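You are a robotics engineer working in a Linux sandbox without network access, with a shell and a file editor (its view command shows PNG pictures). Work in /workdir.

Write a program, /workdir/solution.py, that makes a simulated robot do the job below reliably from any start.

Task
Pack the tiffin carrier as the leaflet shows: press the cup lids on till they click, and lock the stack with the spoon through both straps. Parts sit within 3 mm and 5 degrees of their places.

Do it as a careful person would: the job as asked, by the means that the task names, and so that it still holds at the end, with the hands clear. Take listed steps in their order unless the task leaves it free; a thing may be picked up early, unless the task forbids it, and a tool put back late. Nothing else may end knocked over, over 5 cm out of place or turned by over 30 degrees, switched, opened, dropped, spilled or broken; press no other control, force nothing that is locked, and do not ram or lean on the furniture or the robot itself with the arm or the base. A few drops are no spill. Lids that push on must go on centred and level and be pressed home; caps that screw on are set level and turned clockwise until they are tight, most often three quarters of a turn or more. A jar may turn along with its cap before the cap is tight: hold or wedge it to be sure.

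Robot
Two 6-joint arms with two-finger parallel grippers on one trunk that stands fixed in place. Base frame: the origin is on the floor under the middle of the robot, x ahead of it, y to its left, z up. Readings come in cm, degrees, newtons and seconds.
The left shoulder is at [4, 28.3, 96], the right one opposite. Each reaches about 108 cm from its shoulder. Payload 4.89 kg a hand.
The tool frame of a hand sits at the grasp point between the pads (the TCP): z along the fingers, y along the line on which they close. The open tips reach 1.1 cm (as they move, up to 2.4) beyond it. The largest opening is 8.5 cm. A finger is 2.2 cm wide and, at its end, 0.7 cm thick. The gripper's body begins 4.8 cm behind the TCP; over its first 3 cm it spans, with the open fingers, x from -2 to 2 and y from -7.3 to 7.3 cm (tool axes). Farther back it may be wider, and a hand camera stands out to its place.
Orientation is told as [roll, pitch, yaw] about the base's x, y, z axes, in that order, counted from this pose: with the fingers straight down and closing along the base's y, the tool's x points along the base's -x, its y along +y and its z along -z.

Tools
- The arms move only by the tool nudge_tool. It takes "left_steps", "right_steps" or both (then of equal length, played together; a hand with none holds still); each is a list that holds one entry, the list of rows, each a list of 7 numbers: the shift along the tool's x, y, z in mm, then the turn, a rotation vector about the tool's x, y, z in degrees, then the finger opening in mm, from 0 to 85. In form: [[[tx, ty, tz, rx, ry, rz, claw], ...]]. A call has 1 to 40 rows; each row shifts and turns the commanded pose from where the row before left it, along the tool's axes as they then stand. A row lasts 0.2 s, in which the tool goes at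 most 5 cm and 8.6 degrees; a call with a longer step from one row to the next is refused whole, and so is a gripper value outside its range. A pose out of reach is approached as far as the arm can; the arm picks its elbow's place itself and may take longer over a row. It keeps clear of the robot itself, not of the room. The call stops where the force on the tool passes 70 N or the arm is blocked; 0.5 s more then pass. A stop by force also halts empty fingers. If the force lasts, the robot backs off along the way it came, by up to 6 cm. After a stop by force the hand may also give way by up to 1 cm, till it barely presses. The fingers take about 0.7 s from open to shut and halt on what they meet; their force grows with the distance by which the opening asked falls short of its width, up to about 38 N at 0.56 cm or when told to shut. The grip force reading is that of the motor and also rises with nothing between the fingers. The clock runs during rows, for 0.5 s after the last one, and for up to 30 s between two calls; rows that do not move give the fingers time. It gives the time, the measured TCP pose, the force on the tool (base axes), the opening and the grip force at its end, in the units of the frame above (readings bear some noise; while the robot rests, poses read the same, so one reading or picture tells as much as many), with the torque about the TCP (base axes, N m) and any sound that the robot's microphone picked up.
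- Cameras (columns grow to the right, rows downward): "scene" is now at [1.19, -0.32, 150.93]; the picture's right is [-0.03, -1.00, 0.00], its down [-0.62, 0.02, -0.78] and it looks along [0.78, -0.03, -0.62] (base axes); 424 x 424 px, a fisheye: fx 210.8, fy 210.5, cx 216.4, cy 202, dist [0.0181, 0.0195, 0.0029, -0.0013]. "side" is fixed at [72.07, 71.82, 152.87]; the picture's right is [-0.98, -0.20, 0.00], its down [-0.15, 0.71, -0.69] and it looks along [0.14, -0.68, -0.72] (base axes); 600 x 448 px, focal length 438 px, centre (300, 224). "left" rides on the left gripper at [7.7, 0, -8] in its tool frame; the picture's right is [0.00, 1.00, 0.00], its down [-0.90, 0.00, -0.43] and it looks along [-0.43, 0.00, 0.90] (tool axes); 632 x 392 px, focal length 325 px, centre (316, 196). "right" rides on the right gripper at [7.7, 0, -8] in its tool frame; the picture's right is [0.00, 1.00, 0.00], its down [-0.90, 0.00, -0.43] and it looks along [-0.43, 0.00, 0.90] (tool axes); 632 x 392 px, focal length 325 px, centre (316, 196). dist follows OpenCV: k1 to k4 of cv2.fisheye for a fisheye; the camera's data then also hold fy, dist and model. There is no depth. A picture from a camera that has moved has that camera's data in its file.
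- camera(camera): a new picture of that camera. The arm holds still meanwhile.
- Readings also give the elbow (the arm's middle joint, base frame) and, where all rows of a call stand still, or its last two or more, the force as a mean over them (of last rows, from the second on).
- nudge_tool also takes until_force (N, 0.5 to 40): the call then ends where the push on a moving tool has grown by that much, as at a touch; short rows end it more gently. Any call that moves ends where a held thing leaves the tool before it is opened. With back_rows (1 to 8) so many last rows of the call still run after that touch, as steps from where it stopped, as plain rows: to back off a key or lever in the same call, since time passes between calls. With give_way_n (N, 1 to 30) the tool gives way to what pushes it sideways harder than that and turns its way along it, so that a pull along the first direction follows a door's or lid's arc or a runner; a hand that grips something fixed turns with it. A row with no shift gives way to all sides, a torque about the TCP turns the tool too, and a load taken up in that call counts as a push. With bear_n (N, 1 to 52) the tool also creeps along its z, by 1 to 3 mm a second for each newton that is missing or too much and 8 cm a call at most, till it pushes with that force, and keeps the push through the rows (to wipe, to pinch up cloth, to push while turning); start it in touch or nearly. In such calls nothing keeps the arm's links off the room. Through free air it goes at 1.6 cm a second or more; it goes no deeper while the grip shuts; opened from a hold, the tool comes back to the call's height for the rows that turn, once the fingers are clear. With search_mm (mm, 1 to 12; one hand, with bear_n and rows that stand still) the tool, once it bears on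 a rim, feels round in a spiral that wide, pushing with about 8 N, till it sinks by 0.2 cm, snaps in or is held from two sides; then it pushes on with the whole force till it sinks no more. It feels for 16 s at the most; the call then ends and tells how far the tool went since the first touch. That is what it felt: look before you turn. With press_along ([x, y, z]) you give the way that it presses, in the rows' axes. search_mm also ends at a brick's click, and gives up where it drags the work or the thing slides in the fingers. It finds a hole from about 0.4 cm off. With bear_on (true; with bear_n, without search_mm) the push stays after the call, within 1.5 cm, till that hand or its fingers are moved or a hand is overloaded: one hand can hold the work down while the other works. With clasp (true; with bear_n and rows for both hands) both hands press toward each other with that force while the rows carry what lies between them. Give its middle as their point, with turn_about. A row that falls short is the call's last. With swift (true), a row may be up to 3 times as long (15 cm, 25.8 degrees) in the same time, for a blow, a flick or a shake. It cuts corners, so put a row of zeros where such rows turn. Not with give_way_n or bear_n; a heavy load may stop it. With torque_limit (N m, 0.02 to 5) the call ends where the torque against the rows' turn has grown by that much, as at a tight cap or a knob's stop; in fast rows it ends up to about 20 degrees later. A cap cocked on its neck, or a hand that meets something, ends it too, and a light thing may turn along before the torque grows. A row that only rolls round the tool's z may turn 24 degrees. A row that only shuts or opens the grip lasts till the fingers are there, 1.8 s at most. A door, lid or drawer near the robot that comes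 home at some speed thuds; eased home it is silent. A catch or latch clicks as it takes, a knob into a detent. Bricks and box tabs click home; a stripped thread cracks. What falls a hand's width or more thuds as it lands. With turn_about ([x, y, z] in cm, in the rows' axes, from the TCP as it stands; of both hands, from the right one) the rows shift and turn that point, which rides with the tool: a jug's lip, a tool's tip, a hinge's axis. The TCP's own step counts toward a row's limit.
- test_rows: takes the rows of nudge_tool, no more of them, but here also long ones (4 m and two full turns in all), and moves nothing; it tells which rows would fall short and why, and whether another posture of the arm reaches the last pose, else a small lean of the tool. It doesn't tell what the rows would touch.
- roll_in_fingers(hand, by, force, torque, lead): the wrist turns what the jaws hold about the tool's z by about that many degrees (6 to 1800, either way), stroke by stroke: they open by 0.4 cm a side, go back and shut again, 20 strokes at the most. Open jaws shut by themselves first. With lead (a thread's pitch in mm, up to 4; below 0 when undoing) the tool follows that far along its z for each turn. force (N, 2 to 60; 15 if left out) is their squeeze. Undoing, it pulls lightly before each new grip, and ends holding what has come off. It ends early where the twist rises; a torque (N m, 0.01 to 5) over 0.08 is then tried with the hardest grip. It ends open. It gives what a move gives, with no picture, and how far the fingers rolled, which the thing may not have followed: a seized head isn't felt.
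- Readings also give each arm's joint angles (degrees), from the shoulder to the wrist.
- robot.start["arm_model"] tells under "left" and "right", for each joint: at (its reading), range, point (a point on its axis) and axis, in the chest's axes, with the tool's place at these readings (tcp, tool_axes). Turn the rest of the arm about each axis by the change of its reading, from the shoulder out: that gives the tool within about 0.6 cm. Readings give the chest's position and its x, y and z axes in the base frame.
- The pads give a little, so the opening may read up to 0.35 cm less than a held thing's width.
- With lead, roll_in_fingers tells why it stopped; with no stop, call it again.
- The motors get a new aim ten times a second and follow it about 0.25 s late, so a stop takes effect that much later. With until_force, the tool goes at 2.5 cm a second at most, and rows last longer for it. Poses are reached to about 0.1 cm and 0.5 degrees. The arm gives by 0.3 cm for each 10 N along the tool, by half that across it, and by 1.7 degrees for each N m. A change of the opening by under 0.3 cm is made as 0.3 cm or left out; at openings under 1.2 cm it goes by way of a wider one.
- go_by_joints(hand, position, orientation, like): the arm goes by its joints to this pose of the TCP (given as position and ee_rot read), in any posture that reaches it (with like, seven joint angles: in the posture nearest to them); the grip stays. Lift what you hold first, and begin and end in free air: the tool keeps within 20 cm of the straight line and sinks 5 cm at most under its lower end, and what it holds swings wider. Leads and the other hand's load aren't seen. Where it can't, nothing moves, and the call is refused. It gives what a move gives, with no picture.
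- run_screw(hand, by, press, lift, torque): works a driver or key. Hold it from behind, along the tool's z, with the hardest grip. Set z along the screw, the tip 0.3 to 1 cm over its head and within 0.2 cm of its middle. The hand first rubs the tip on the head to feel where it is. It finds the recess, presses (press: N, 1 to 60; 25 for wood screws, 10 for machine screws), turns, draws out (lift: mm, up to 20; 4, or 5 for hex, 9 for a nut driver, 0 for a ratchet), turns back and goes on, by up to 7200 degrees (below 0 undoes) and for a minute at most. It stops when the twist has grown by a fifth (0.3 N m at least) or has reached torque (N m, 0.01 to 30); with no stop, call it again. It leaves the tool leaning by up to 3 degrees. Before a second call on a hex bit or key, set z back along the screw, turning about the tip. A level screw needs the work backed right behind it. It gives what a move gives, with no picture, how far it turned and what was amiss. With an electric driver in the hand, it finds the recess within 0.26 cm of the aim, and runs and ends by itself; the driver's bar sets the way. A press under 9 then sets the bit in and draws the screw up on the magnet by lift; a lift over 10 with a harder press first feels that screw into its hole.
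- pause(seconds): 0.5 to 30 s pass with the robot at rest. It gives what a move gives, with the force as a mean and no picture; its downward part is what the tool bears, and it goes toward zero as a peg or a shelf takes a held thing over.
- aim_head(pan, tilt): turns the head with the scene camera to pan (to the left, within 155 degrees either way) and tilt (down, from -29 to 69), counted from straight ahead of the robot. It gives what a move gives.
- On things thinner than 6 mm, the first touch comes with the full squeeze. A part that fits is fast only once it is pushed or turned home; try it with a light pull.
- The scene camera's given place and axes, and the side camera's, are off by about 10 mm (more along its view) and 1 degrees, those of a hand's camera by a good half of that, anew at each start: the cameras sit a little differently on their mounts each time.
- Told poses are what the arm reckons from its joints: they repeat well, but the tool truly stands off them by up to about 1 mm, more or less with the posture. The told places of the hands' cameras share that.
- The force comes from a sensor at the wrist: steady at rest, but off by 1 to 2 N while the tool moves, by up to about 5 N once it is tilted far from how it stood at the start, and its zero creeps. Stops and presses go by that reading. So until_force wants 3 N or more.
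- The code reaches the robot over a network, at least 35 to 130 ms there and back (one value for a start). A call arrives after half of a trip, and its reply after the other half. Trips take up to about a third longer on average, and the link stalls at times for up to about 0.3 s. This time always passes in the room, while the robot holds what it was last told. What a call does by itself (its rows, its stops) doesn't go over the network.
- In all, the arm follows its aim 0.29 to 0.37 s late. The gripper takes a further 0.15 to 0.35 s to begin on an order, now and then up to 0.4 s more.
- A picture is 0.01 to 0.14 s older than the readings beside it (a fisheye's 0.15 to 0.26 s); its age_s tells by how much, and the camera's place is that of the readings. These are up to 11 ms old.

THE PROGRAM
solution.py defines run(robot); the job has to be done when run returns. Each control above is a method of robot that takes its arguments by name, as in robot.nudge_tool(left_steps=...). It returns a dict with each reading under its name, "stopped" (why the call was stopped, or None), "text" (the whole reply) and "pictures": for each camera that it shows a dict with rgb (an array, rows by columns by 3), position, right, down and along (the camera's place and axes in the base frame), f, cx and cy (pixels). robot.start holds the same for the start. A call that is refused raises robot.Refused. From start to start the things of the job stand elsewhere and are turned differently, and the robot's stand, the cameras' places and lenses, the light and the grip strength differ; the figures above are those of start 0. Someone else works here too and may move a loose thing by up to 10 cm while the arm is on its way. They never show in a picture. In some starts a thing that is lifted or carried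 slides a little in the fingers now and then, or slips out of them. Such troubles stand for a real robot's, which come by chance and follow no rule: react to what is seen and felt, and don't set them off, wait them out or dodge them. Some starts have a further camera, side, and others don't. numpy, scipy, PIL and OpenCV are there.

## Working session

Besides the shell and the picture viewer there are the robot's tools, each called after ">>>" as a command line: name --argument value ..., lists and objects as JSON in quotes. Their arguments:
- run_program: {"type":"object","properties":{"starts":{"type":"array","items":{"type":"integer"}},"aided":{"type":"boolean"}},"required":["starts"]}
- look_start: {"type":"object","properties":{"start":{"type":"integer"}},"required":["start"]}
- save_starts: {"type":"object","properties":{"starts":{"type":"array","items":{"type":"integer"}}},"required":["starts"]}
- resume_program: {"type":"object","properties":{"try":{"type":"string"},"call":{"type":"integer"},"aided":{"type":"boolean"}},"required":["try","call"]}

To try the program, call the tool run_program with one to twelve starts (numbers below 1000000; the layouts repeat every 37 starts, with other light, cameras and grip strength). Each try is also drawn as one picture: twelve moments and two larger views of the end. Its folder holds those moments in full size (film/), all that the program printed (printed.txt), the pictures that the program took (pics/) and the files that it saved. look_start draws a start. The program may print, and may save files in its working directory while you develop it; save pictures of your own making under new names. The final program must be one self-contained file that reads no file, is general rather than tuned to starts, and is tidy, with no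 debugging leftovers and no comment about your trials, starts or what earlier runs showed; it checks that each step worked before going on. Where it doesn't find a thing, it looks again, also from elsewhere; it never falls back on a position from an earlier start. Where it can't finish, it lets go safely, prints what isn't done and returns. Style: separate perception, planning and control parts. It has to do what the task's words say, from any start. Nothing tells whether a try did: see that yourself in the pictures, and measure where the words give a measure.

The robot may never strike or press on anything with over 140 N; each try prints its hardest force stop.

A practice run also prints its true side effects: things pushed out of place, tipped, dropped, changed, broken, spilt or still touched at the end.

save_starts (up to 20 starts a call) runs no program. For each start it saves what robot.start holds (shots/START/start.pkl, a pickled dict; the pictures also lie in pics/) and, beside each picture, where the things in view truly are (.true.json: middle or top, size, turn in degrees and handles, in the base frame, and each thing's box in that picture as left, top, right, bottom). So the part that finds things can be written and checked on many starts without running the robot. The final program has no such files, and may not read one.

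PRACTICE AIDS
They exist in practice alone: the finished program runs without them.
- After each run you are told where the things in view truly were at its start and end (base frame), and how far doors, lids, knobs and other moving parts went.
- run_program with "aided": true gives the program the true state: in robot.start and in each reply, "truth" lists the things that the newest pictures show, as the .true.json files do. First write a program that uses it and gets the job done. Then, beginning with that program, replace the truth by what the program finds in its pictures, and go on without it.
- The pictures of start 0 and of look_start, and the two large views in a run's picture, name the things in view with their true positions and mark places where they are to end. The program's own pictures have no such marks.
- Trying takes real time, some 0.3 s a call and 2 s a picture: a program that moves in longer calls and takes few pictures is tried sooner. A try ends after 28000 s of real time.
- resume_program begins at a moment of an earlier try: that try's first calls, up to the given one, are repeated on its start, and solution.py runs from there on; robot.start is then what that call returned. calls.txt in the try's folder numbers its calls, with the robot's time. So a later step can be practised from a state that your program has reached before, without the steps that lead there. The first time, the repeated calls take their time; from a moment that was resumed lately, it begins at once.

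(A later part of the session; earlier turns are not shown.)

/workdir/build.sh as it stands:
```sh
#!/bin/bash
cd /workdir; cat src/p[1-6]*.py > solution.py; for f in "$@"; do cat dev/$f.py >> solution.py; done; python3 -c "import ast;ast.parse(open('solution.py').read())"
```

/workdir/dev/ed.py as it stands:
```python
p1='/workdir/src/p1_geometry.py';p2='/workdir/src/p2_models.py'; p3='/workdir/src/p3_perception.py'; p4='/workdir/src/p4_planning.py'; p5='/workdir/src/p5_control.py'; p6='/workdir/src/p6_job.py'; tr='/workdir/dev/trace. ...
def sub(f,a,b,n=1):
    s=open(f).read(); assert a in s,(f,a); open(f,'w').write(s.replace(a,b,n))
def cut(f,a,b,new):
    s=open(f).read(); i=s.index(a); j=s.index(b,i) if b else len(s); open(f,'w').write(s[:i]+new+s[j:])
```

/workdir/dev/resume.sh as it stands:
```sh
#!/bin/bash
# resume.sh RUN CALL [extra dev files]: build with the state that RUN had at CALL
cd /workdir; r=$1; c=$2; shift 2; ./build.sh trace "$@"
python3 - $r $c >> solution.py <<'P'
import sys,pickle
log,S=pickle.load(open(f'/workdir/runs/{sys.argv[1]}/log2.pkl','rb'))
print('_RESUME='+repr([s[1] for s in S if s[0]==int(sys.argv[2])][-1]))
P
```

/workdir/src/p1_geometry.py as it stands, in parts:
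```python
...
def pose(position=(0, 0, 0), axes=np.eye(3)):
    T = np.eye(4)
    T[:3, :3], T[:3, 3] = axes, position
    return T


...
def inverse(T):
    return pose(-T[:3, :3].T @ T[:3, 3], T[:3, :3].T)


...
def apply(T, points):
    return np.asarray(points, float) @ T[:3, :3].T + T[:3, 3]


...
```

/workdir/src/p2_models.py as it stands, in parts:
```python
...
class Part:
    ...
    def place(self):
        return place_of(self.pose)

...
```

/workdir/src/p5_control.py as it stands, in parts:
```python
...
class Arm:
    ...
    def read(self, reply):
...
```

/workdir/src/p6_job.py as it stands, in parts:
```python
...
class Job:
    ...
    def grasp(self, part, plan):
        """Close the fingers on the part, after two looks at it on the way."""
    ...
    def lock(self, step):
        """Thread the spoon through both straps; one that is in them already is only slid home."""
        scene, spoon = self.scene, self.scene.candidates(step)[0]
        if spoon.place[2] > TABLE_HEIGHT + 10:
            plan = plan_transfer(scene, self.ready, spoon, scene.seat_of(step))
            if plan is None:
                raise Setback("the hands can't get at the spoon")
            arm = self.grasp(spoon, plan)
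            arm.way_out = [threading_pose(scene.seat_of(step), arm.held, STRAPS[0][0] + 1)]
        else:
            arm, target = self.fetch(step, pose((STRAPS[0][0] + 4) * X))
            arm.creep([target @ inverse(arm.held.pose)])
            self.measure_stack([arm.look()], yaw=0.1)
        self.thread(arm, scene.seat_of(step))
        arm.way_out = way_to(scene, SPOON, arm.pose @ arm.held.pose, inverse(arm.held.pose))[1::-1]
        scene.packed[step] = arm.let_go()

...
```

View /workdir/runs/026_start6/film.png

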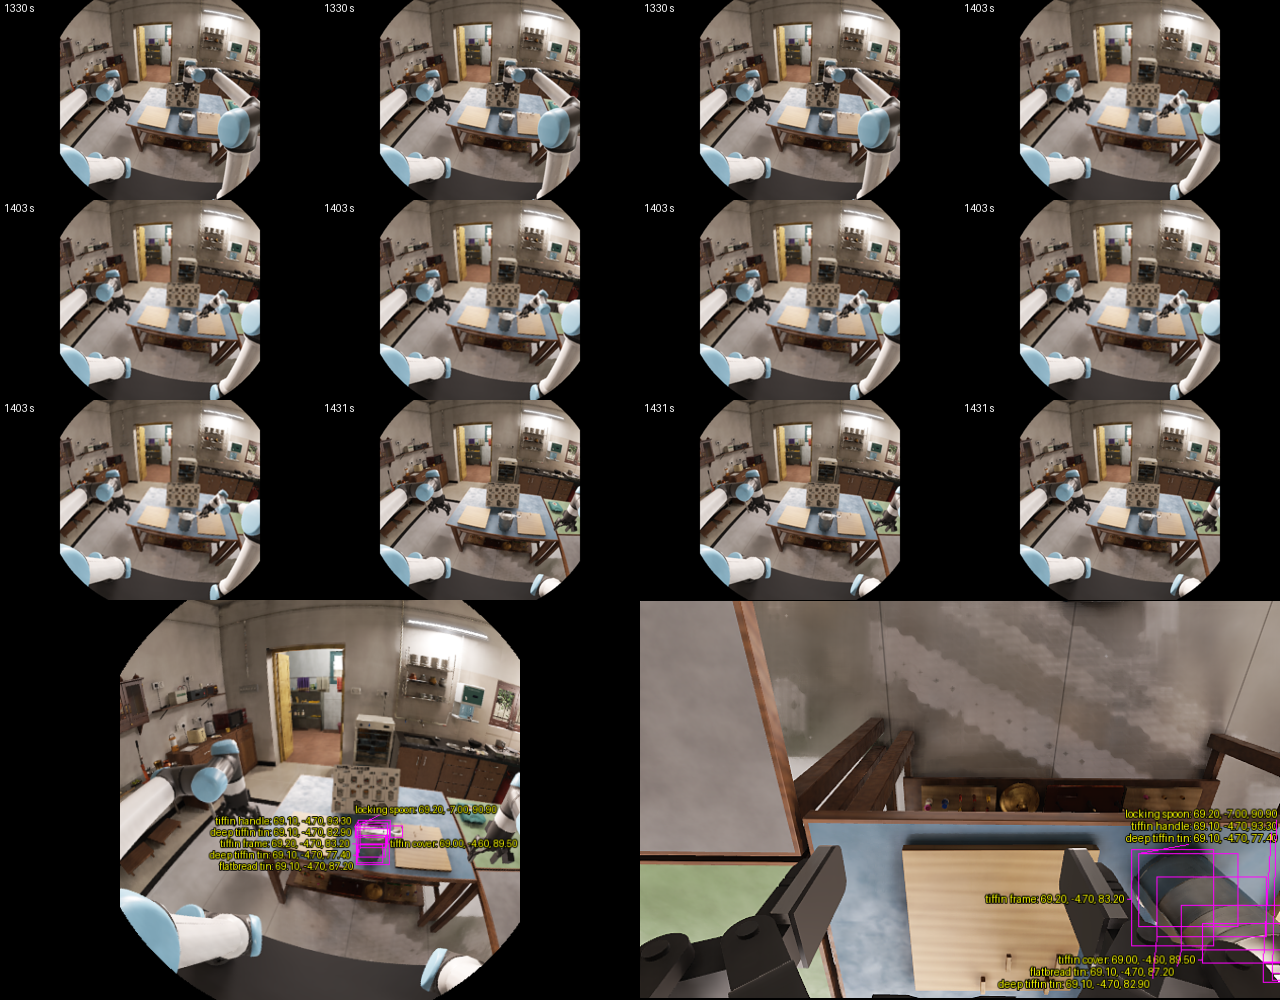

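```bash
cd /workdir; dev/resume.sh 022_start7 746; cat src/p4_planning.py
```

```text
# ======================================================================================
# Planning
# ======================================================================================

@dataclass(eq=False)
class Step:
    """A step of the leaflet. The seat is in the frame's axes, whose x runs through both straps."""
    name: str
    shape: Shape
    seat: np.ndarray
    colour: int = 0  # of a cup: its rank among the three, from green over yellow to red
    cup: "Step" = None  # of a lid: the cup that it closes


def around(radius, angle, height):
    return pose(radius * heading(angle) + height * UP)


FOOTING = Step("frame", FRAME, pose())
CUPS = [Step(f"{name} relish", CUP, around(3.1, angle, 0.95), colour)
        for name, angle, colour in (("green", 90, 0), ("red", 210, 2), ("yellow", 330, 1))]
LIDS = [Step(f"lid of the {cup.name}", LID, cup.seat @ LID_SEAT, cup=cup) for cup in CUPS]
DUMPLINGS = [Step(f"dumpling {n + 1}", DUMPLING, around(3.3, 30 + 120 * n, 6.55)) for n in range(3)]
LOCK = Step("spoon", SPOON, pose([2.27, 0, 16.85]))
TIERS = [[FOOTING],
         [Step("first deep tin", DEEP_TIN, pose(0.45 * UP))],
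         [*CUPS, *LIDS],
         [Step("second deep tin", DEEP_TIN, pose(5.95 * UP))],
         [Step("divider", DIVIDER, pose(6.45 * UP)), *DUMPLINGS],
         [Step("flatbread tin", BREAD_TIN, pose(11.45 * UP))],
         [Step("cover", COVER, pose(14.55 * UP))],
         [Step("handle", HANDLE, pose(16.55 * UP))],
         [LOCK]]
STEPS = [step for tier in TIERS for step in tier]
SMALL_PARTS = [*[CUP, LID, DUMPLING] * 3, DIVIDER, HANDLE, SPOON]
TINS = [DEEP_TIN, DEEP_TIN, BREAD_TIN, COVER]


@dataclass
class Grip:
    """How a kind of part is held."""
    tips: tuple  # where the fingertips go, in the part's frame
    width: float  # of what lies between the pads
    opening: float  # of the fingers on their way to the part
    release: float  # and on their way from it
    leans: tuple  # of the hand, about the line on which the fingers close
    sways: tuple = (0,)  # of the hand, out of that line
    yaws: tuple = (0,)
    spins: tuple = tuple(range(0, 360, 10))  # turns about the part's axis that give as good a hold
    squeeze: float = 0.0  # the opening that is asked for to hold it
    near: float = 3.5  # the length of the last stretch, which runs along the part's axis

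    def styles(self, higher):
        """The tool's poses in the part's frame, before any spin."""
        for yaw, sway, lean in itertools.product(self.yaws, self.sways, self.leans):
            tips = np.add(self.tips, (higher + 0.6 * abs(np.sin(np.radians(lean)))) * UP)
            axes = turned(X, sway) @ turned(Y, lean) @ pose(axes=FINGERS_DOWN)
            yield level_pose(tips, yaw) @ axes @ pose(-fingertip(self.width) * UP)


def either_way(*angles):
    return tuple(sorted({sign * angle for angle in angles for sign in (1, -1)}))


def wall_grip(height):
    return Grip((5.93, 0, height), 0.4, 2.6, 1.6, either_way(0, 12), yaws=(90, 270))


GRIPS = {
    FRAME: Grip((6.4, 0, 16), 0.3, 3.0, 2.5, either_way(0, 15, 30), yaws=(90, 270), spins=(0, 180)),
    DEEP_TIN: wall_grip(3.5), BREAD_TIN: wall_grip(2.1), COVER: wall_grip(1.0),
    CUP: Grip((0, 0, 1.75), 4.7, 6.4, 5.2, either_way(0, 8, 14, 28), spins=tuple(range(0, 360, 5))),
    LID: Grip((0, 0, 1.05), 1.4, 3.4, 2.1, either_way(0, 8, 14, 28, 40)),
    CLOSED_CUP: Grip((0, 0, 3.6), 1.4, 2.4, 2.1, either_way(0, 8, 14)),
    DIVIDER: Grip((0, 0, 2.25), 1.25, 3.2, 2.0, either_way(0, 10, 20), near=6.5),
    DUMPLING: Grip((0, 0, 0.98), 3.75, 5.8, 4.3, either_way(0, 3, 12, 16, 30), squeeze=3.66),
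    HANDLE: Grip((0, 0, 3.7), 1.6, 3.6, 3.0, (0,), sways=either_way(0, 12, 24), spins=(0, 180)),
    SPOON: Grip((BOWL - 0.1, 0, -0.5), 3.15, 4.8, 4.4, (-26,), sways=either_way(0, 5, 10, 15, 20),
                yaws=(180,), spins=(0,)),
}


@dataclass
class Seating:
    """How a kind of part is brought down on its seat."""
    offsets: list  # in the frame's axes, tried in turn while it comes to rest too high
    too_high: float = 0.45
    rim: float = 0.0  # the height over its seat at which it may catch on the way


CROSS = [(0, 0), (0, 0.15), (0, -0.15), (0.15, 0), (-0.15, 0)]
SEATINGS = {
    **dict.fromkeys(TINS, Seating(CROSS, 0.3)), LID: Seating(CROSS),
    DIVIDER: Seating([(0, 0), *(r * heading(a)[:2] for r in (0.16, 0.3) for a in (30, 150, 270))], rim=5.5),
    HANDLE: Seating([(x, y) for y in (0, 0.25, -0.25) for x in (0, 0.1, -0.1, 0.2, -0.2)], rim=1.95),
}

# How far short of its seat the spoon is just before and just after its tip passes each strap,
# and the offsets of the tip, to the side and upward, that are tried in turn.
STRAPS = (16.7, 14.2), (3.0, 1.4)
AIMS = [(aside, up) for aside in (0, 0.4, -0.4) for up in (0, 0.2, -0.2, 0.4, -0.4, 0.6, -0.6)]
WINDOW_PLAY = 0.2  # by which the stem is over its seat when it is in the middle of a strap's window

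TIGHT, AMPLE, TRANSIT = -0.1, 1.2, 2.5  # clearances: the least, enough for work, enough for speed


class Scene:
    """Where everything is."""

    def __init__(self, boards):
        self.boards = boards
        self.loose = []
        self.stack = None  # the frame, with the tins that are in it
        self.packed = {}  # the parts that lie open in the stack, by their step
        self.done = []  # the steps whose parts are covered or fixed for good

    @property
    def table(self):
        """A pose on the table top, midway between the boards, with y from the right one to the left."""
        right, left = (board.place for board in self.boards)
        return level_pose((right + left) / 2, bearing(left - right) - 90)

    @property
    def overhead(self):
        """The height above which the carrier isn't met, wherever it stands."""
        return TABLE_HEIGHT + max(FRAME.height, self.stack.shape.height if self.stack else 0) + 1.5

    def parts(self, without=None):
        leaflet = Part(LEAFLET, self.table @ pose(BOARD_SIZE / 2 * X))
        everything = [leaflet, *self.loose, *filter(None, [self.stack]), *self.packed.values()]
        return [part for part in everything if part is not without]

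    def shape_for(self, step):
        return CLOSED_CUP if any(other.cup is step for other in self.done) else step.shape

    def waiting(self):
        """The steps whose parts aren't in the stack."""
        return [step for step in STEPS if step not in self.done and step not in self.packed]

    def missing(self):
        """The shapes of the parts that should be lying about but haven't been found."""
        shapes = [self.shape_for(step) for step in self.waiting()]
        for part in self.loose:
            shapes.remove(part.shape)
        return shapes

    def candidates(self, step):
        """The parts that will do for a step, the most convenient first."""
        if step in self.packed:
            return [self.packed[step]]
        parts = [part for part in self.loose if part.shape is self.shape_for(step)]
        if self.shape_for(step) is CUP:
            rank = sum(other.shape is CUP and other.colour < step.colour for other in self.waiting())
            return [sorted(parts, key=lambda cup: cup.redness)[min(rank, len(parts) - 1)]]
        return sorted(parts, key=lambda part: (not self.in_stack(part.place), tilt_of(part.pose) > 8,
                                               apply(inverse(self.table), part.place)[0]))

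    def seat_of(self, step):
        if step.cup:
            return aligned(self.packed[step.cup].pose, UP) @ LID_SEAT
        return self.stack.pose @ step.seat

    def finish(self, tier):
        """From now on the tier's tin or handle counts as a part of the stack; the rest gets covered."""
        for step in self.packed:
            if step.shape.radius > 6:
                self.stack.shape = joined("stack", self.stack.shape, step.shape, step.seat, period=180,
                                          rests=[0], doubts=FRAME.doubts, least_score=FRAME.least_score)
        self.done += [step for step in tier if step not in self.done]
        self.packed = {}

    def remove(self, part):
        self.loose = [other for other in self.loose if other is not part]
        self.packed = {step: other for step, other in self.packed.items() if other is not part}

    def move_stack(self, seen):
        """Stand the stack where it was seen, the same way round as before, with what lies in it."""
        old, yaw = self.stack.pose, yaw_of(self.stack.pose)
        self.stack.pose = level_pose([*seen.place[:2], TABLE_HEIGHT], yaw + wrapped(yaw_of(seen.pose) - yaw, 180))
        for part in self.packed.values():
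            part.pose = self.stack.pose @ inverse(old) @ part.pose

    def in_stack(self, point):
        return self.stack is not None and norm((point - self.stack.place)[:2]) < 7

    def rest_heights(self, part):
        """The heights at which the part can be taken to lie level if it looks nearly so."""
        if not self.in_stack(part.place):
            return np.add(TABLE_HEIGHT, part.shape.rests)
        return [self.seat_of(DUMPLINGS[0])[2, 3]] * (part.shape is DUMPLING)

    def ground(self, points):
        """The height of the table or of a board under each point."""
        heights = np.full(len(points), TABLE_HEIGHT)
        for board in self.boards:
            local = apply(inverse(board.pose), points)
            heights += BOARD_THICKNESS * (abs(local[:, :2]) < board.shape.surface[:, :2].max(0)).all(1)
        return heights


class Space:
    """The room that one hand has, with what it holds, among the things of the scene."""

    def __init__(self, scene, side, without=None):
        self.scene, self.side = scene, side
        self.points = np.vstack([part.surface for part in (*scene.boards, *scene.parts(without))])

    def clearance(self, tool, width, held=None):
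        low, high = hand_boxes(round(width, 1))
        local = apply(inverse(tool), self.points)
        local[:, 1] = abs(local[:, 1])
        near = local[((local > low.min(0) - TRANSIT) & (local < high.max(0) + TRANSIT)).all(1)]
        gaps = [signed_length(np.maximum(low[:, None] - near, near - high[:, None])).min(initial=TRANSIT)]
        balls = posture(self.side, tool).wrist
        tall = self.points[self.points[:, 2] > balls[:, 2].min() - WRIST_RADIUS - TRANSIT]
        gaps.append(norm(tall - balls[:, None]).min(initial=np.inf) - WRIST_RADIUS)
        outermost = apply(tool, hand_corners(round(width, 1)))
        if held:
            carried = tool @ held.pose
            local = apply(inverse(carried), self.points)
            near = local[norm(local - held.shape.height / 2 * UP) < held.shape.size + TRANSIT]
            gaps += [solid.distance(near).min(initial=TRANSIT) for solid in held.shape.solids]
            outermost = np.vstack([outermost, apply(carried, held.shape.surface[::3])])
        return min(*gaps, (outermost[:, 2] - self.scene.ground(outermost)).min())

    def least_clearance(self, corners, width, held=None, spacing=1.5, give_up=-np.inf):
        """The clearance along a path, or minus infinity if the arm can't follow it."""
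        least = np.inf
        for tool in reversed(path_through(self.side, corners, spacing, 4 * spacing)):
            if tool is not corners[0] and not posture(self.side, tool).possible:
                return -np.inf
            least = min(least, self.clearance(tool, width, held))
            if least < give_up:
                break
        return least

    def merit(self, way, width):
        """How good a way to or from a part is: clear of things, and away from the arm's limits."""
        arm = posture(self.side, way[0])
        if not arm.possible or arm.reach > LONGEST_REACH - 0.3:
            return -np.inf
        clearance = self.least_clearance(way, width, give_up=TIGHT)
        if clearance < TIGHT:
            return -np.inf
        return min(clearance, AMPLE) - 0.1 * (arm.roll / 180) ** 2 - 0.02 * max(0, arm.reach - 75)


def path_through(side, corners, stride, turn):
    """Tool poses along straight legs. The hand turns about the vertical, the way its wrist allows."""
    poses = [corners[0]]
    for A, B in zip(corners, corners[1:]):
        a, b = posture(side, A), posture(side, B)
        *_, z, w = Rotation.from_matrix(B[:3, :3] @ A[:3, :3].T).as_quat()
        expected = (b.swing - a.swing) - (b.roll - a.roll)
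        twist = expected + wrapped(2 * np.degrees(np.arctan2(z, w)) - expected)
        untwisted = pose(place_of(B), rotation(-twist * UP) @ B[:3, :3])
        tilting = norm(step_of(inverse(A) @ untwisted)[3:])
        longest = max(norm(place_of(B) - place_of(A)) / stride, np.hypot(twist, tilting) / turn, 1e-3)
        for share in steps(0, 1, 1 / longest)[1:]:
            T = between(A, untwisted, share)
            poses.append(pose(place_of(T), rotation(share * twist * UP) @ T[:3, :3]))
    return poses


def within_reach(side, tool, spare):
    """The pose, drawn toward the arm's base as far as needed to leave this much reach to spare."""
    inward = unit((ARM_BASE[side] - place_of(tool)) * [1, 1, 0])
    for pull in range(40):
        if posture(side, shifted(tool, pull * inward)).reach < LONGEST_REACH - spare:
            break
    return shifted(tool, pull * inward)


def plan_route(space, start, goal, width, held):
    """Corners of a path that goes up, across at the lowest clear height, and down; or None."""
    ends = [place_of(start)[2], place_of(goal)[2]]
    needed = [min(space.clearance(tool, width, held), AMPLE) - 0.3 for tool in (start, goal)]
    for height, spare in itertools.product(max(ends) + np.arange(0, 30, 2.5), (0.2, 4, 10)):
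        tops = [within_reach(space.side, shifted(tool, (height - z) * UP) if height > z + 1 else tool, spare)
                for tool, z in zip((start, goal), ends)]
        legs = (tops, TRANSIT - 0.3), ([start, tops[0]], needed[0]), ([tops[1], goal], needed[1])
        if all(space.least_clearance(leg, width, held, 2.0, least) >= least for leg, least in legs):
            return [top for top, end in zip(tops, (start, goal)) if not np.allclose(top, end)] + [goal]
    return None


def plan_view(space, target, distance, roll, width, held):
    """A tool pose from which the camera sees the target, from this distance or a little more."""
    outward = bearing(target - ARM_BASE[space.side])
    hand = pose(axes=FINGERS_DOWN)
    hand = turned(UP, posture(space.side, shifted(hand, target)).swing - roll) @ hand
    changes = itertools.product(range(0, 26, 2), range(-30, 60, 3))
    for farther, swing in sorted(changes, key=lambda change: change[0] + 0.4 * abs(change[1])):
        centred = shifted(hand, -apply(hand @ MOUNT, (distance + farther) * UP))
        tool = pose(target) @ turned(heading(outward - 90), swing) @ centred
        lowest = apply(tool, np.vstack([hand_corners(WIDE_OPEN), *([held.surface] if held else [])]))[:, 2].min()
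        if lowest > space.scene.overhead and SHORTEST_REACH + 6 < posture(space.side, tool).reach < LONGEST_REACH - 0.5:
            if posture(space.side, tool).possible and space.clearance(tool, width, held) >= TRANSIT:
                return tool
    return None


def way_to(scene, shape, target, grasp):
    """Tool poses for a part at the target pose: in free air, near, and at the part."""
    inside, last = scene.in_stack(place_of(target)), GRIPS[shape].near
    rise = max(scene.overhead - place_of(target)[2], last + 1) if inside else last + 5.5
    near = target @ pose(last * UP) @ grasp
    if inside and shape.radius > 3:
        outer = shifted(near, (rise - last) * UP)
    else:
        outer = near @ pose((last - rise) / abs(grasp[2, 2]) * UP)
    return [outer, near, target @ grasp]


def threading_pose(seat, held, short, aside=0.0, up=0.0):
    """The tool's pose with the held spoon this far short of its seat and its tip aimed this far off."""
    swing = pose(axes=rotation(np.degrees([0, up, -aside]) / (BOWL - TIP)))
    return seat @ pose([short + BOWL, 0, WINDOW_PLAY]) @ swing @ pose(-BOWL * X) @ inverse(held.pose)


@dataclass
class Transfer:
    side: str
    grasp: np.ndarray  # the tool in the part's frame
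    turn: float  # of the part on its seat, by which it doesn't look any different
    merit: float


def turns_of(shape):
    return range(0, 360, shape.period) if shape.period else GRIPS[shape].spins


def plan_transfer(scene, sides, part, target):
    """The best way for one of the arms to take the part and to put it at the target; or None."""
    for higher in (0, 0.2, 0.4):
        plans = transfers(scene, sides, part, target, higher)
        if plans:
            return max(plans, key=lambda plan: plan.merit)
    return None


def transfers(scene, sides, part, target, higher):
    """The ways that can be gone with the part held this much higher than is best."""
    grip, plans = GRIPS[part.shape], []
    for side in sorted(sides, key=lambda side: norm(part.place - ARM_BASE[side])):
        space = Space(scene, side, without=part)
        for style in grip.styles(higher):
            def merits(where, width):
                ways = {spin: way_to(scene, part.shape, where, turned(UP, spin) @ style) for spin in grip.spins}
                return {spin: space.merit(way, width) for spin, way in ways.items()}

            puts = merits(target, grip.release)
            if max(puts.values()) > -np.inf:
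                slant = 0.01 * (180 - tilt_of(style))
                for (spin, take), turn in itertools.product(merits(part.pose, grip.opening).items(),
                                                            turns_of(part.shape)):
                    put = puts.get((spin + turn) % 360, -np.inf)
                    merit = min(take, put) + 0.2 * (take + put) - slant
                    plans.append(Transfer(side, turned(UP, spin) @ style, turn, merit))
        if any(plan.merit > 0 for plan in plans):
            break
    return [plan for plan in plans if plan.merit > -np.inf]


def plan_turn(scene, side, held, target):
    """The best turn on its seat for a part that is already held; or None."""
    space, grasp = Space(scene, side, without=held), inverse(held.pose)
    merits = {turn: space.merit(way_to(scene, held.shape, target @ turned(UP, turn), grasp),
                                GRIPS[held.shape].release) for turn in turns_of(held.shape)}
    return max((turn for turn in merits if merits[turn] > -np.inf), key=merits.get, default=None)


def free_spots(scene, part, wished):
    """Level poses for the part on even ground, with room round them and near the wished pose."""
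    others = np.vstack([other.surface[::3, :2] for other in scene.parts(without=part)])
    rim = (part.shape.radius + 1) * heading(np.arange(0, 360, 30))
    ranked = []
    for spot in apply(scene.table, grid(steps(-9, 9, 1), steps(-44, 44, 1), [0]).reshape(-1, 3)):
        ground = scene.ground(spot + rim)
        room = norm(others - spot[:2]).min(initial=np.inf) - part.shape.radius
        if np.ptp(ground) == 0 and room > 1:
            spot[2] = ground[0]
            ranked.append((min(room, 5) - 0.3 * norm((spot - place_of(wished))[:2]), spot))
    ranked.sort(key=lambda entry: -entry[0])
    return [level_pose(spot, yaw_of(wished)) for _, spot in ranked[:60:5]]


def misfit(part, seat):
    """How far a part is off its seat, as a share of what is allowed."""
    error = inverse(seat) @ part.pose
    yaw = abs(wrapped(yaw_of(error), part.shape.period)) if part.shape.period else 0
    raised = abs(apply(error, part.shape.surface) - part.shape.surface)[:, 2].max()
    return max(norm(place_of(error)[:2]) / 0.3, raised / 0.5, tilt_of(error) / 5, yaw / 5)
```

>>> resume_program --try "022_start7" --call 746 --aided true

```text
start 7: the program ran to its end; ended at 1779 s after 62 calls; force stops 0; side effects: none; picture: runs/027_start7/film.png
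truly, at the start (base frame, cm): tiffin frame middle [79.2, -4.4, 83.2], turned -62.0 degrees; deep tiffin tin middle [68.9, 16.8, 78.6], turned -158.0 degrees; tiffin cover middle [67.4, 41.5, 76.6], turned 173.0 degrees; flatbread tin middle [87.3, 38.1, 77.4], turned 34.0 degrees; relish cup middle [66.0, -21.5, 77.1], turned 90.0 degrees; tiffin divider middle [84.7, -41.3, 77.4], turned 0.0 degrees; fried dumpling middle [82.0, -25.2, 77.4], turned 14.0 degrees; relish cup middle [64.9, -44.1, 77.1], turned 87.0 degrees; deep tiffin tin middle [85.6, 20.4, 78.6], turned 93.0 degrees; fried dumpling middle [66.7, -30.0, 77.4], turned 33.0 degrees; tiffin handle middle [87.5, -26.5, 79.1], turned -90.0 degrees; relish cup middle [72.0, -40.5, 77.1], turned -61.0 degrees; fried dumpling middle [80.9, -34.6, 77.4], turned 170.0 degrees; locking spoon middle [93.3, -29.9, 76.7], turned -90.0 degrees; relish cup lid middle [75.9, -17.6, 76.3], turned -129.0 degrees; relish cup lid middle [73.7, -29.3, 76.7], turned 90.0 degrees
truly, at the end (base frame, cm): tiffin frame middle [69.4, -3.3, 83.2], turned -88.0 degrees; deep tiffin tin middle [69.4, -3.4, 77.4], turned 141.0 degrees; tiffin cover middle [69.5, -3.3, 89.5], turned 122.0 degrees; flatbread tin middle [69.4, -3.4, 87.2], turned -6.0 degrees; relish cup middle [72.5, -3.2, 76.4], turned 91.0 degrees; tiffin divider middle [68.8, -2.1, 82.2], turned 32.0 degrees; fried dumpling middle [66.3, -3.5, 82.2], turned 38.0 degrees; relish cup middle [67.8, -0.7, 76.4], turned 46.0 degrees; deep tiffin tin middle [69.5, -3.4, 82.9], turned 53.0 degrees; fried dumpling middle [71.3, -6.2, 82.2], turned 16.0 degrees; tiffin handle middle [69.4, -3.4, 93.3], turned -87.0 degrees; relish cup middle [68.1, -6.1, 76.4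], turned 12.0 degrees; fried dumpling middle [71.1, -0.4, 82.2], turned -77.0 degrees; locking spoon middle [69.6, -5.8, 90.9], turned -87.0 degrees; relish cup lid middle [68.1, -6.1, 78.6], turned 103.0 degrees; relish cup lid middle [72.5, -3.2, 78.6], turned -147.0 degrees
The carrier is packed and locked.
```

```bash
cd /workdir; cat runs/027_start7/out.txt | cut -c1-220; dev/resume.sh 022_start3 859
```

```text
[7]    stack 3 stack s0.54 tilt 0.0/0 err [ 0.1  -0.07 -0.09] yaw 0.5
[7]   stock
[7] PICK spoon [ 93.39 -29.82  76.63] right slant 26 merit 0.41 t=5 sim=1662
[12]    follow 2 True spoon s0.67 tilt 0.0/0 err [ 0.06 -0.12 -0.  ] yaw -0.1 raw s0.70 z 76.70 t 0.1
[19]    held spoon s0.47 tilt 0.4/0 err [-0.01 -0.2  -0.05] yaw -0.3 moved [ 0.13  0.02  0.    0.    0.   -0.03]
[21]    held spoon s0.49 tilt 0.3/1 err [-0.01 -0.26 -0.03] yaw -0.3 moved [ 0.06 -0.    0.    0.    0.   -0.04]
[21]    stack 1 stack s0.51 tilt 0.0/0 err [-0.06 -0.17 -0.09] yaw 0.5
[23]    thread hit False short [ 0.02 -0.04  0.01] F [-0.78 -1.55 -1.06]
[25]    thread hit True short [ 0.07 -1.01  0.04] F [-0.2 -1.1 -1.6]
[27]    thread hit False short [ 0.04 -0.08 -0.03] F [ 0.42 -0.95 -1.06]
[39]    stack 3 stack s0.54 tilt 0.0/0 err [ 0.13 -0.04 -0.09] yaw 0.6
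[39]   SEAT spoon s0.65 off [-0.18  0.09 -0.04] tilt 0.6 yaw -0.1 misfit 0.65 true [-0.16  0.13  0.2 ] 0
[39]   stock
[39] PICK spoon [69.72 -5.43 90.81] right slant 26 merit 1.38 t=81 sim=1736
[44]    follow 2 True spoon s0.60 tilt 0.8/0 err [ 0.11  0.21 -0.26] yaw 0.2 raw s0.60 z 90.74 t 0.8
[59]    stack 3 stack s0.54 tilt 0.0/0 err [ 0.12 -0.06 -0.07] yaw 0.7
[59]   SEAT spoon s0.66 off [ 0.22  0.06 -0.02] tilt 1.0 yaw 0.1 misfit 0.74 true [0.24 0.11 0.2 ] 0
[59]   stock
The carrier is packed and locked.
[62] END t=113 cpu=3 sim=1779
```

>>> resume_program --try "022_start3" --call 859 --aided true

```text
start 3: the program ran to its end; ended at 1966 s after 40 calls; force stops 0; side effects: none; picture: runs/028_start3/film.png
truly, at the start (base frame, cm): tiffin frame middle [77.9, -7.8, 83.2], turned -35.0 degrees; deep tiffin tin middle [65.4, 11.5, 78.6], turned -168.0 degrees; tiffin cover middle [66.2, 28.5, 76.6], turned 175.0 degrees; flatbread tin middle [83.8, 40.9, 77.3], turned 44.0 degrees; relish cup middle [65.3, -38.7, 77.1], turned 18.0 degrees; tiffin divider middle [80.5, -47.3, 77.4], turned -7.0 degrees; fried dumpling middle [80.8, -21.6, 77.4], turned 90.0 degrees; relish cup middle [65.9, -29.9, 77.1], turned 90.0 degrees; deep tiffin tin middle [82.9, 15.8, 78.6], turned -130.0 degrees; fried dumpling middle [80.8, -28.4, 77.4], turned 130.0 degrees; tiffin handle middle [87.4, -27.1, 79.1], turned -90.0 degrees; relish cup middle [64.8, -47.7, 77.1], turned -10.0 degrees; fried dumpling middle [93.0, -47.5, 77.4], turned -60.0 degrees; locking spoon middle [93.2, -30.5, 76.7], turned -90.0 degrees; relish cup lid middle [73.6, -22.1, 76.7], turned 90.0 degrees; relish cup lid middle [73.6, -29.9, 76.7], turned 90.0 degrees
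truly, at the end (base frame, cm): tiffin frame middle [71.1, -5.6, 83.2], turned -92.0 degrees; deep tiffin tin middle [71.2, -5.6, 77.4], turned 132.0 degrees; tiffin cover middle [71.2, -5.7, 89.5], turned 105.0 degrees; flatbread tin middle [71.1, -5.6, 87.2], turned -165.0 degrees; relish cup middle [74.2, -5.6, 76.4], turned 23.0 degrees; tiffin divider middle [70.5, -4.5, 82.2], turned 28.0 degrees; fried dumpling middle [73.0, -2.6, 82.2], turned 146.0 degrees; relish cup middle [69.6, -2.9, 76.4], turned 31.0 degrees; deep tiffin tin middle [71.2, -5.6, 82.9], turned -120.0 degrees; fried dumpling middle [72.8, -8.7, 82.2], turned 37.0 degrees; tiffin handle middle [71.1, -5.7, 93.3], turned -92.0 degrees; relish cup middle [69.6, -8.2, 76.4], turned 63.0 degrees; fried dumpling middle [68.0, -5.5, 82.2], turned 45.0 degrees; locking spoon middle [71.0, -8.0, 90.9], turned -92.0 degrees; relish cup lid middle [69.6, -2.9, 78.6], turned 114.0 degrees; relish cup lid middle [74.2, -5.6, 78.6], turned 105.0 degrees
The carrier is packed and locked.
```

```bash
cd /workdir; cat runs/028_start3/out.txt | cut -c1-220; ./build.sh trace
```

```text
[7]    stack 3 stack s0.58 tilt 0.0/0 err [ 0.04 -0.02  0.08] yaw -0.4
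[7]   stock
[7] PICK spoon [ 93.19 -30.42  76.79] right slant 26 merit 0.57 t=4 sim=1888
[12]    follow 2 True spoon s0.87 tilt 0.0/0 err [-0.06  0.05  0.  ] yaw 0.1 raw s0.87 z 76.79 t 0.1
[19]    held spoon s0.57 tilt 0.1/0 err [-0.02  0.06 -0.01] yaw -0.2 moved [ 0.02 -0.    0.    0.   -0.   -0.06]
[21]    held spoon s0.70 tilt 0.1/0 err [ 0.01  0.07 -0.03] yaw 0.3 moved [-0.01 -0.   -0.   -0.   -0.    0.04]
[21]    stack 1 stack s0.43 tilt 0.0/0 err [ 0.01  0.4  -0.03] yaw -0.4
[23]    thread hit False short [ 0.04 -0.08 -0.04] F [ 0.02 -0.11  1.32]
[25]    thread hit False short [ 0.07 -0.06  0.04] F [0.13 0.02 1.25]
[37]    stack 3 stack s0.57 tilt 0.0/0 err [ 0.04 -0.03  0.08] yaw -0.4
[37]   SEAT spoon s0.63 off [-0.03 -0.02  0.06] tilt 2.1 yaw 0.0 misfit 0.43 true [ 0.13 -0.02  0.2 ] 0
[37]   stock
The carrier is packed and locked.
[40] END t=29 cpu=2 sim=1966
```

```bash
cd /workdir; cat > /tmp/e.py <<'E'
exec(open('/workdir/dev/ed.py').read())
sub(p6,'''            arm = self.grasp(spoon, plan)
            arm.way_out = [threading''','''            measured = spoon.place.copy()  # from all round, which is better than the hand's own two looks
            arm = self.grasp(spoon, plan)
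            arm.held.pose = arm.held.pose @ pose(apply(inverse(spoon.pose), measured)[0] * X)
            arm.way_out = [threading''')
E
python3 /tmp/e.py; ./build.sh trace; sed -n 1,119p src/p1_geometry.py | grep -n "def \|^[A-Z_]* =" | cut -c1-140
```

```text
21:FINGERS_DOWN = np.diag([-1.0, 1.0, -1.0])
24:def norm(v):
28:def unit(v):
33:def heading(angle):
39:def bearing(v):
43:def wrapped(angle, period=360):
47:def angle_between(a, b):
51:def rotation(vector):
55:def rotation_vector(matrix):
59:def pose(position=(0, 0, 0), axes=np.eye(3)):
65:def turned(axis, angle):
69:def level_pose(position, yaw=0.0):
73:def inverse(T):
77:def shifted(T, offset):
81:def apply(T, points):
85:def place_of(T):
89:def yaw_of(T):
93:def tilt_of(T):
97:def aligned(T, axis):
103:def nudged(T, step):
108:def step_of(T):
112:def between(A, B, share):
118:def grid(*axes):
```

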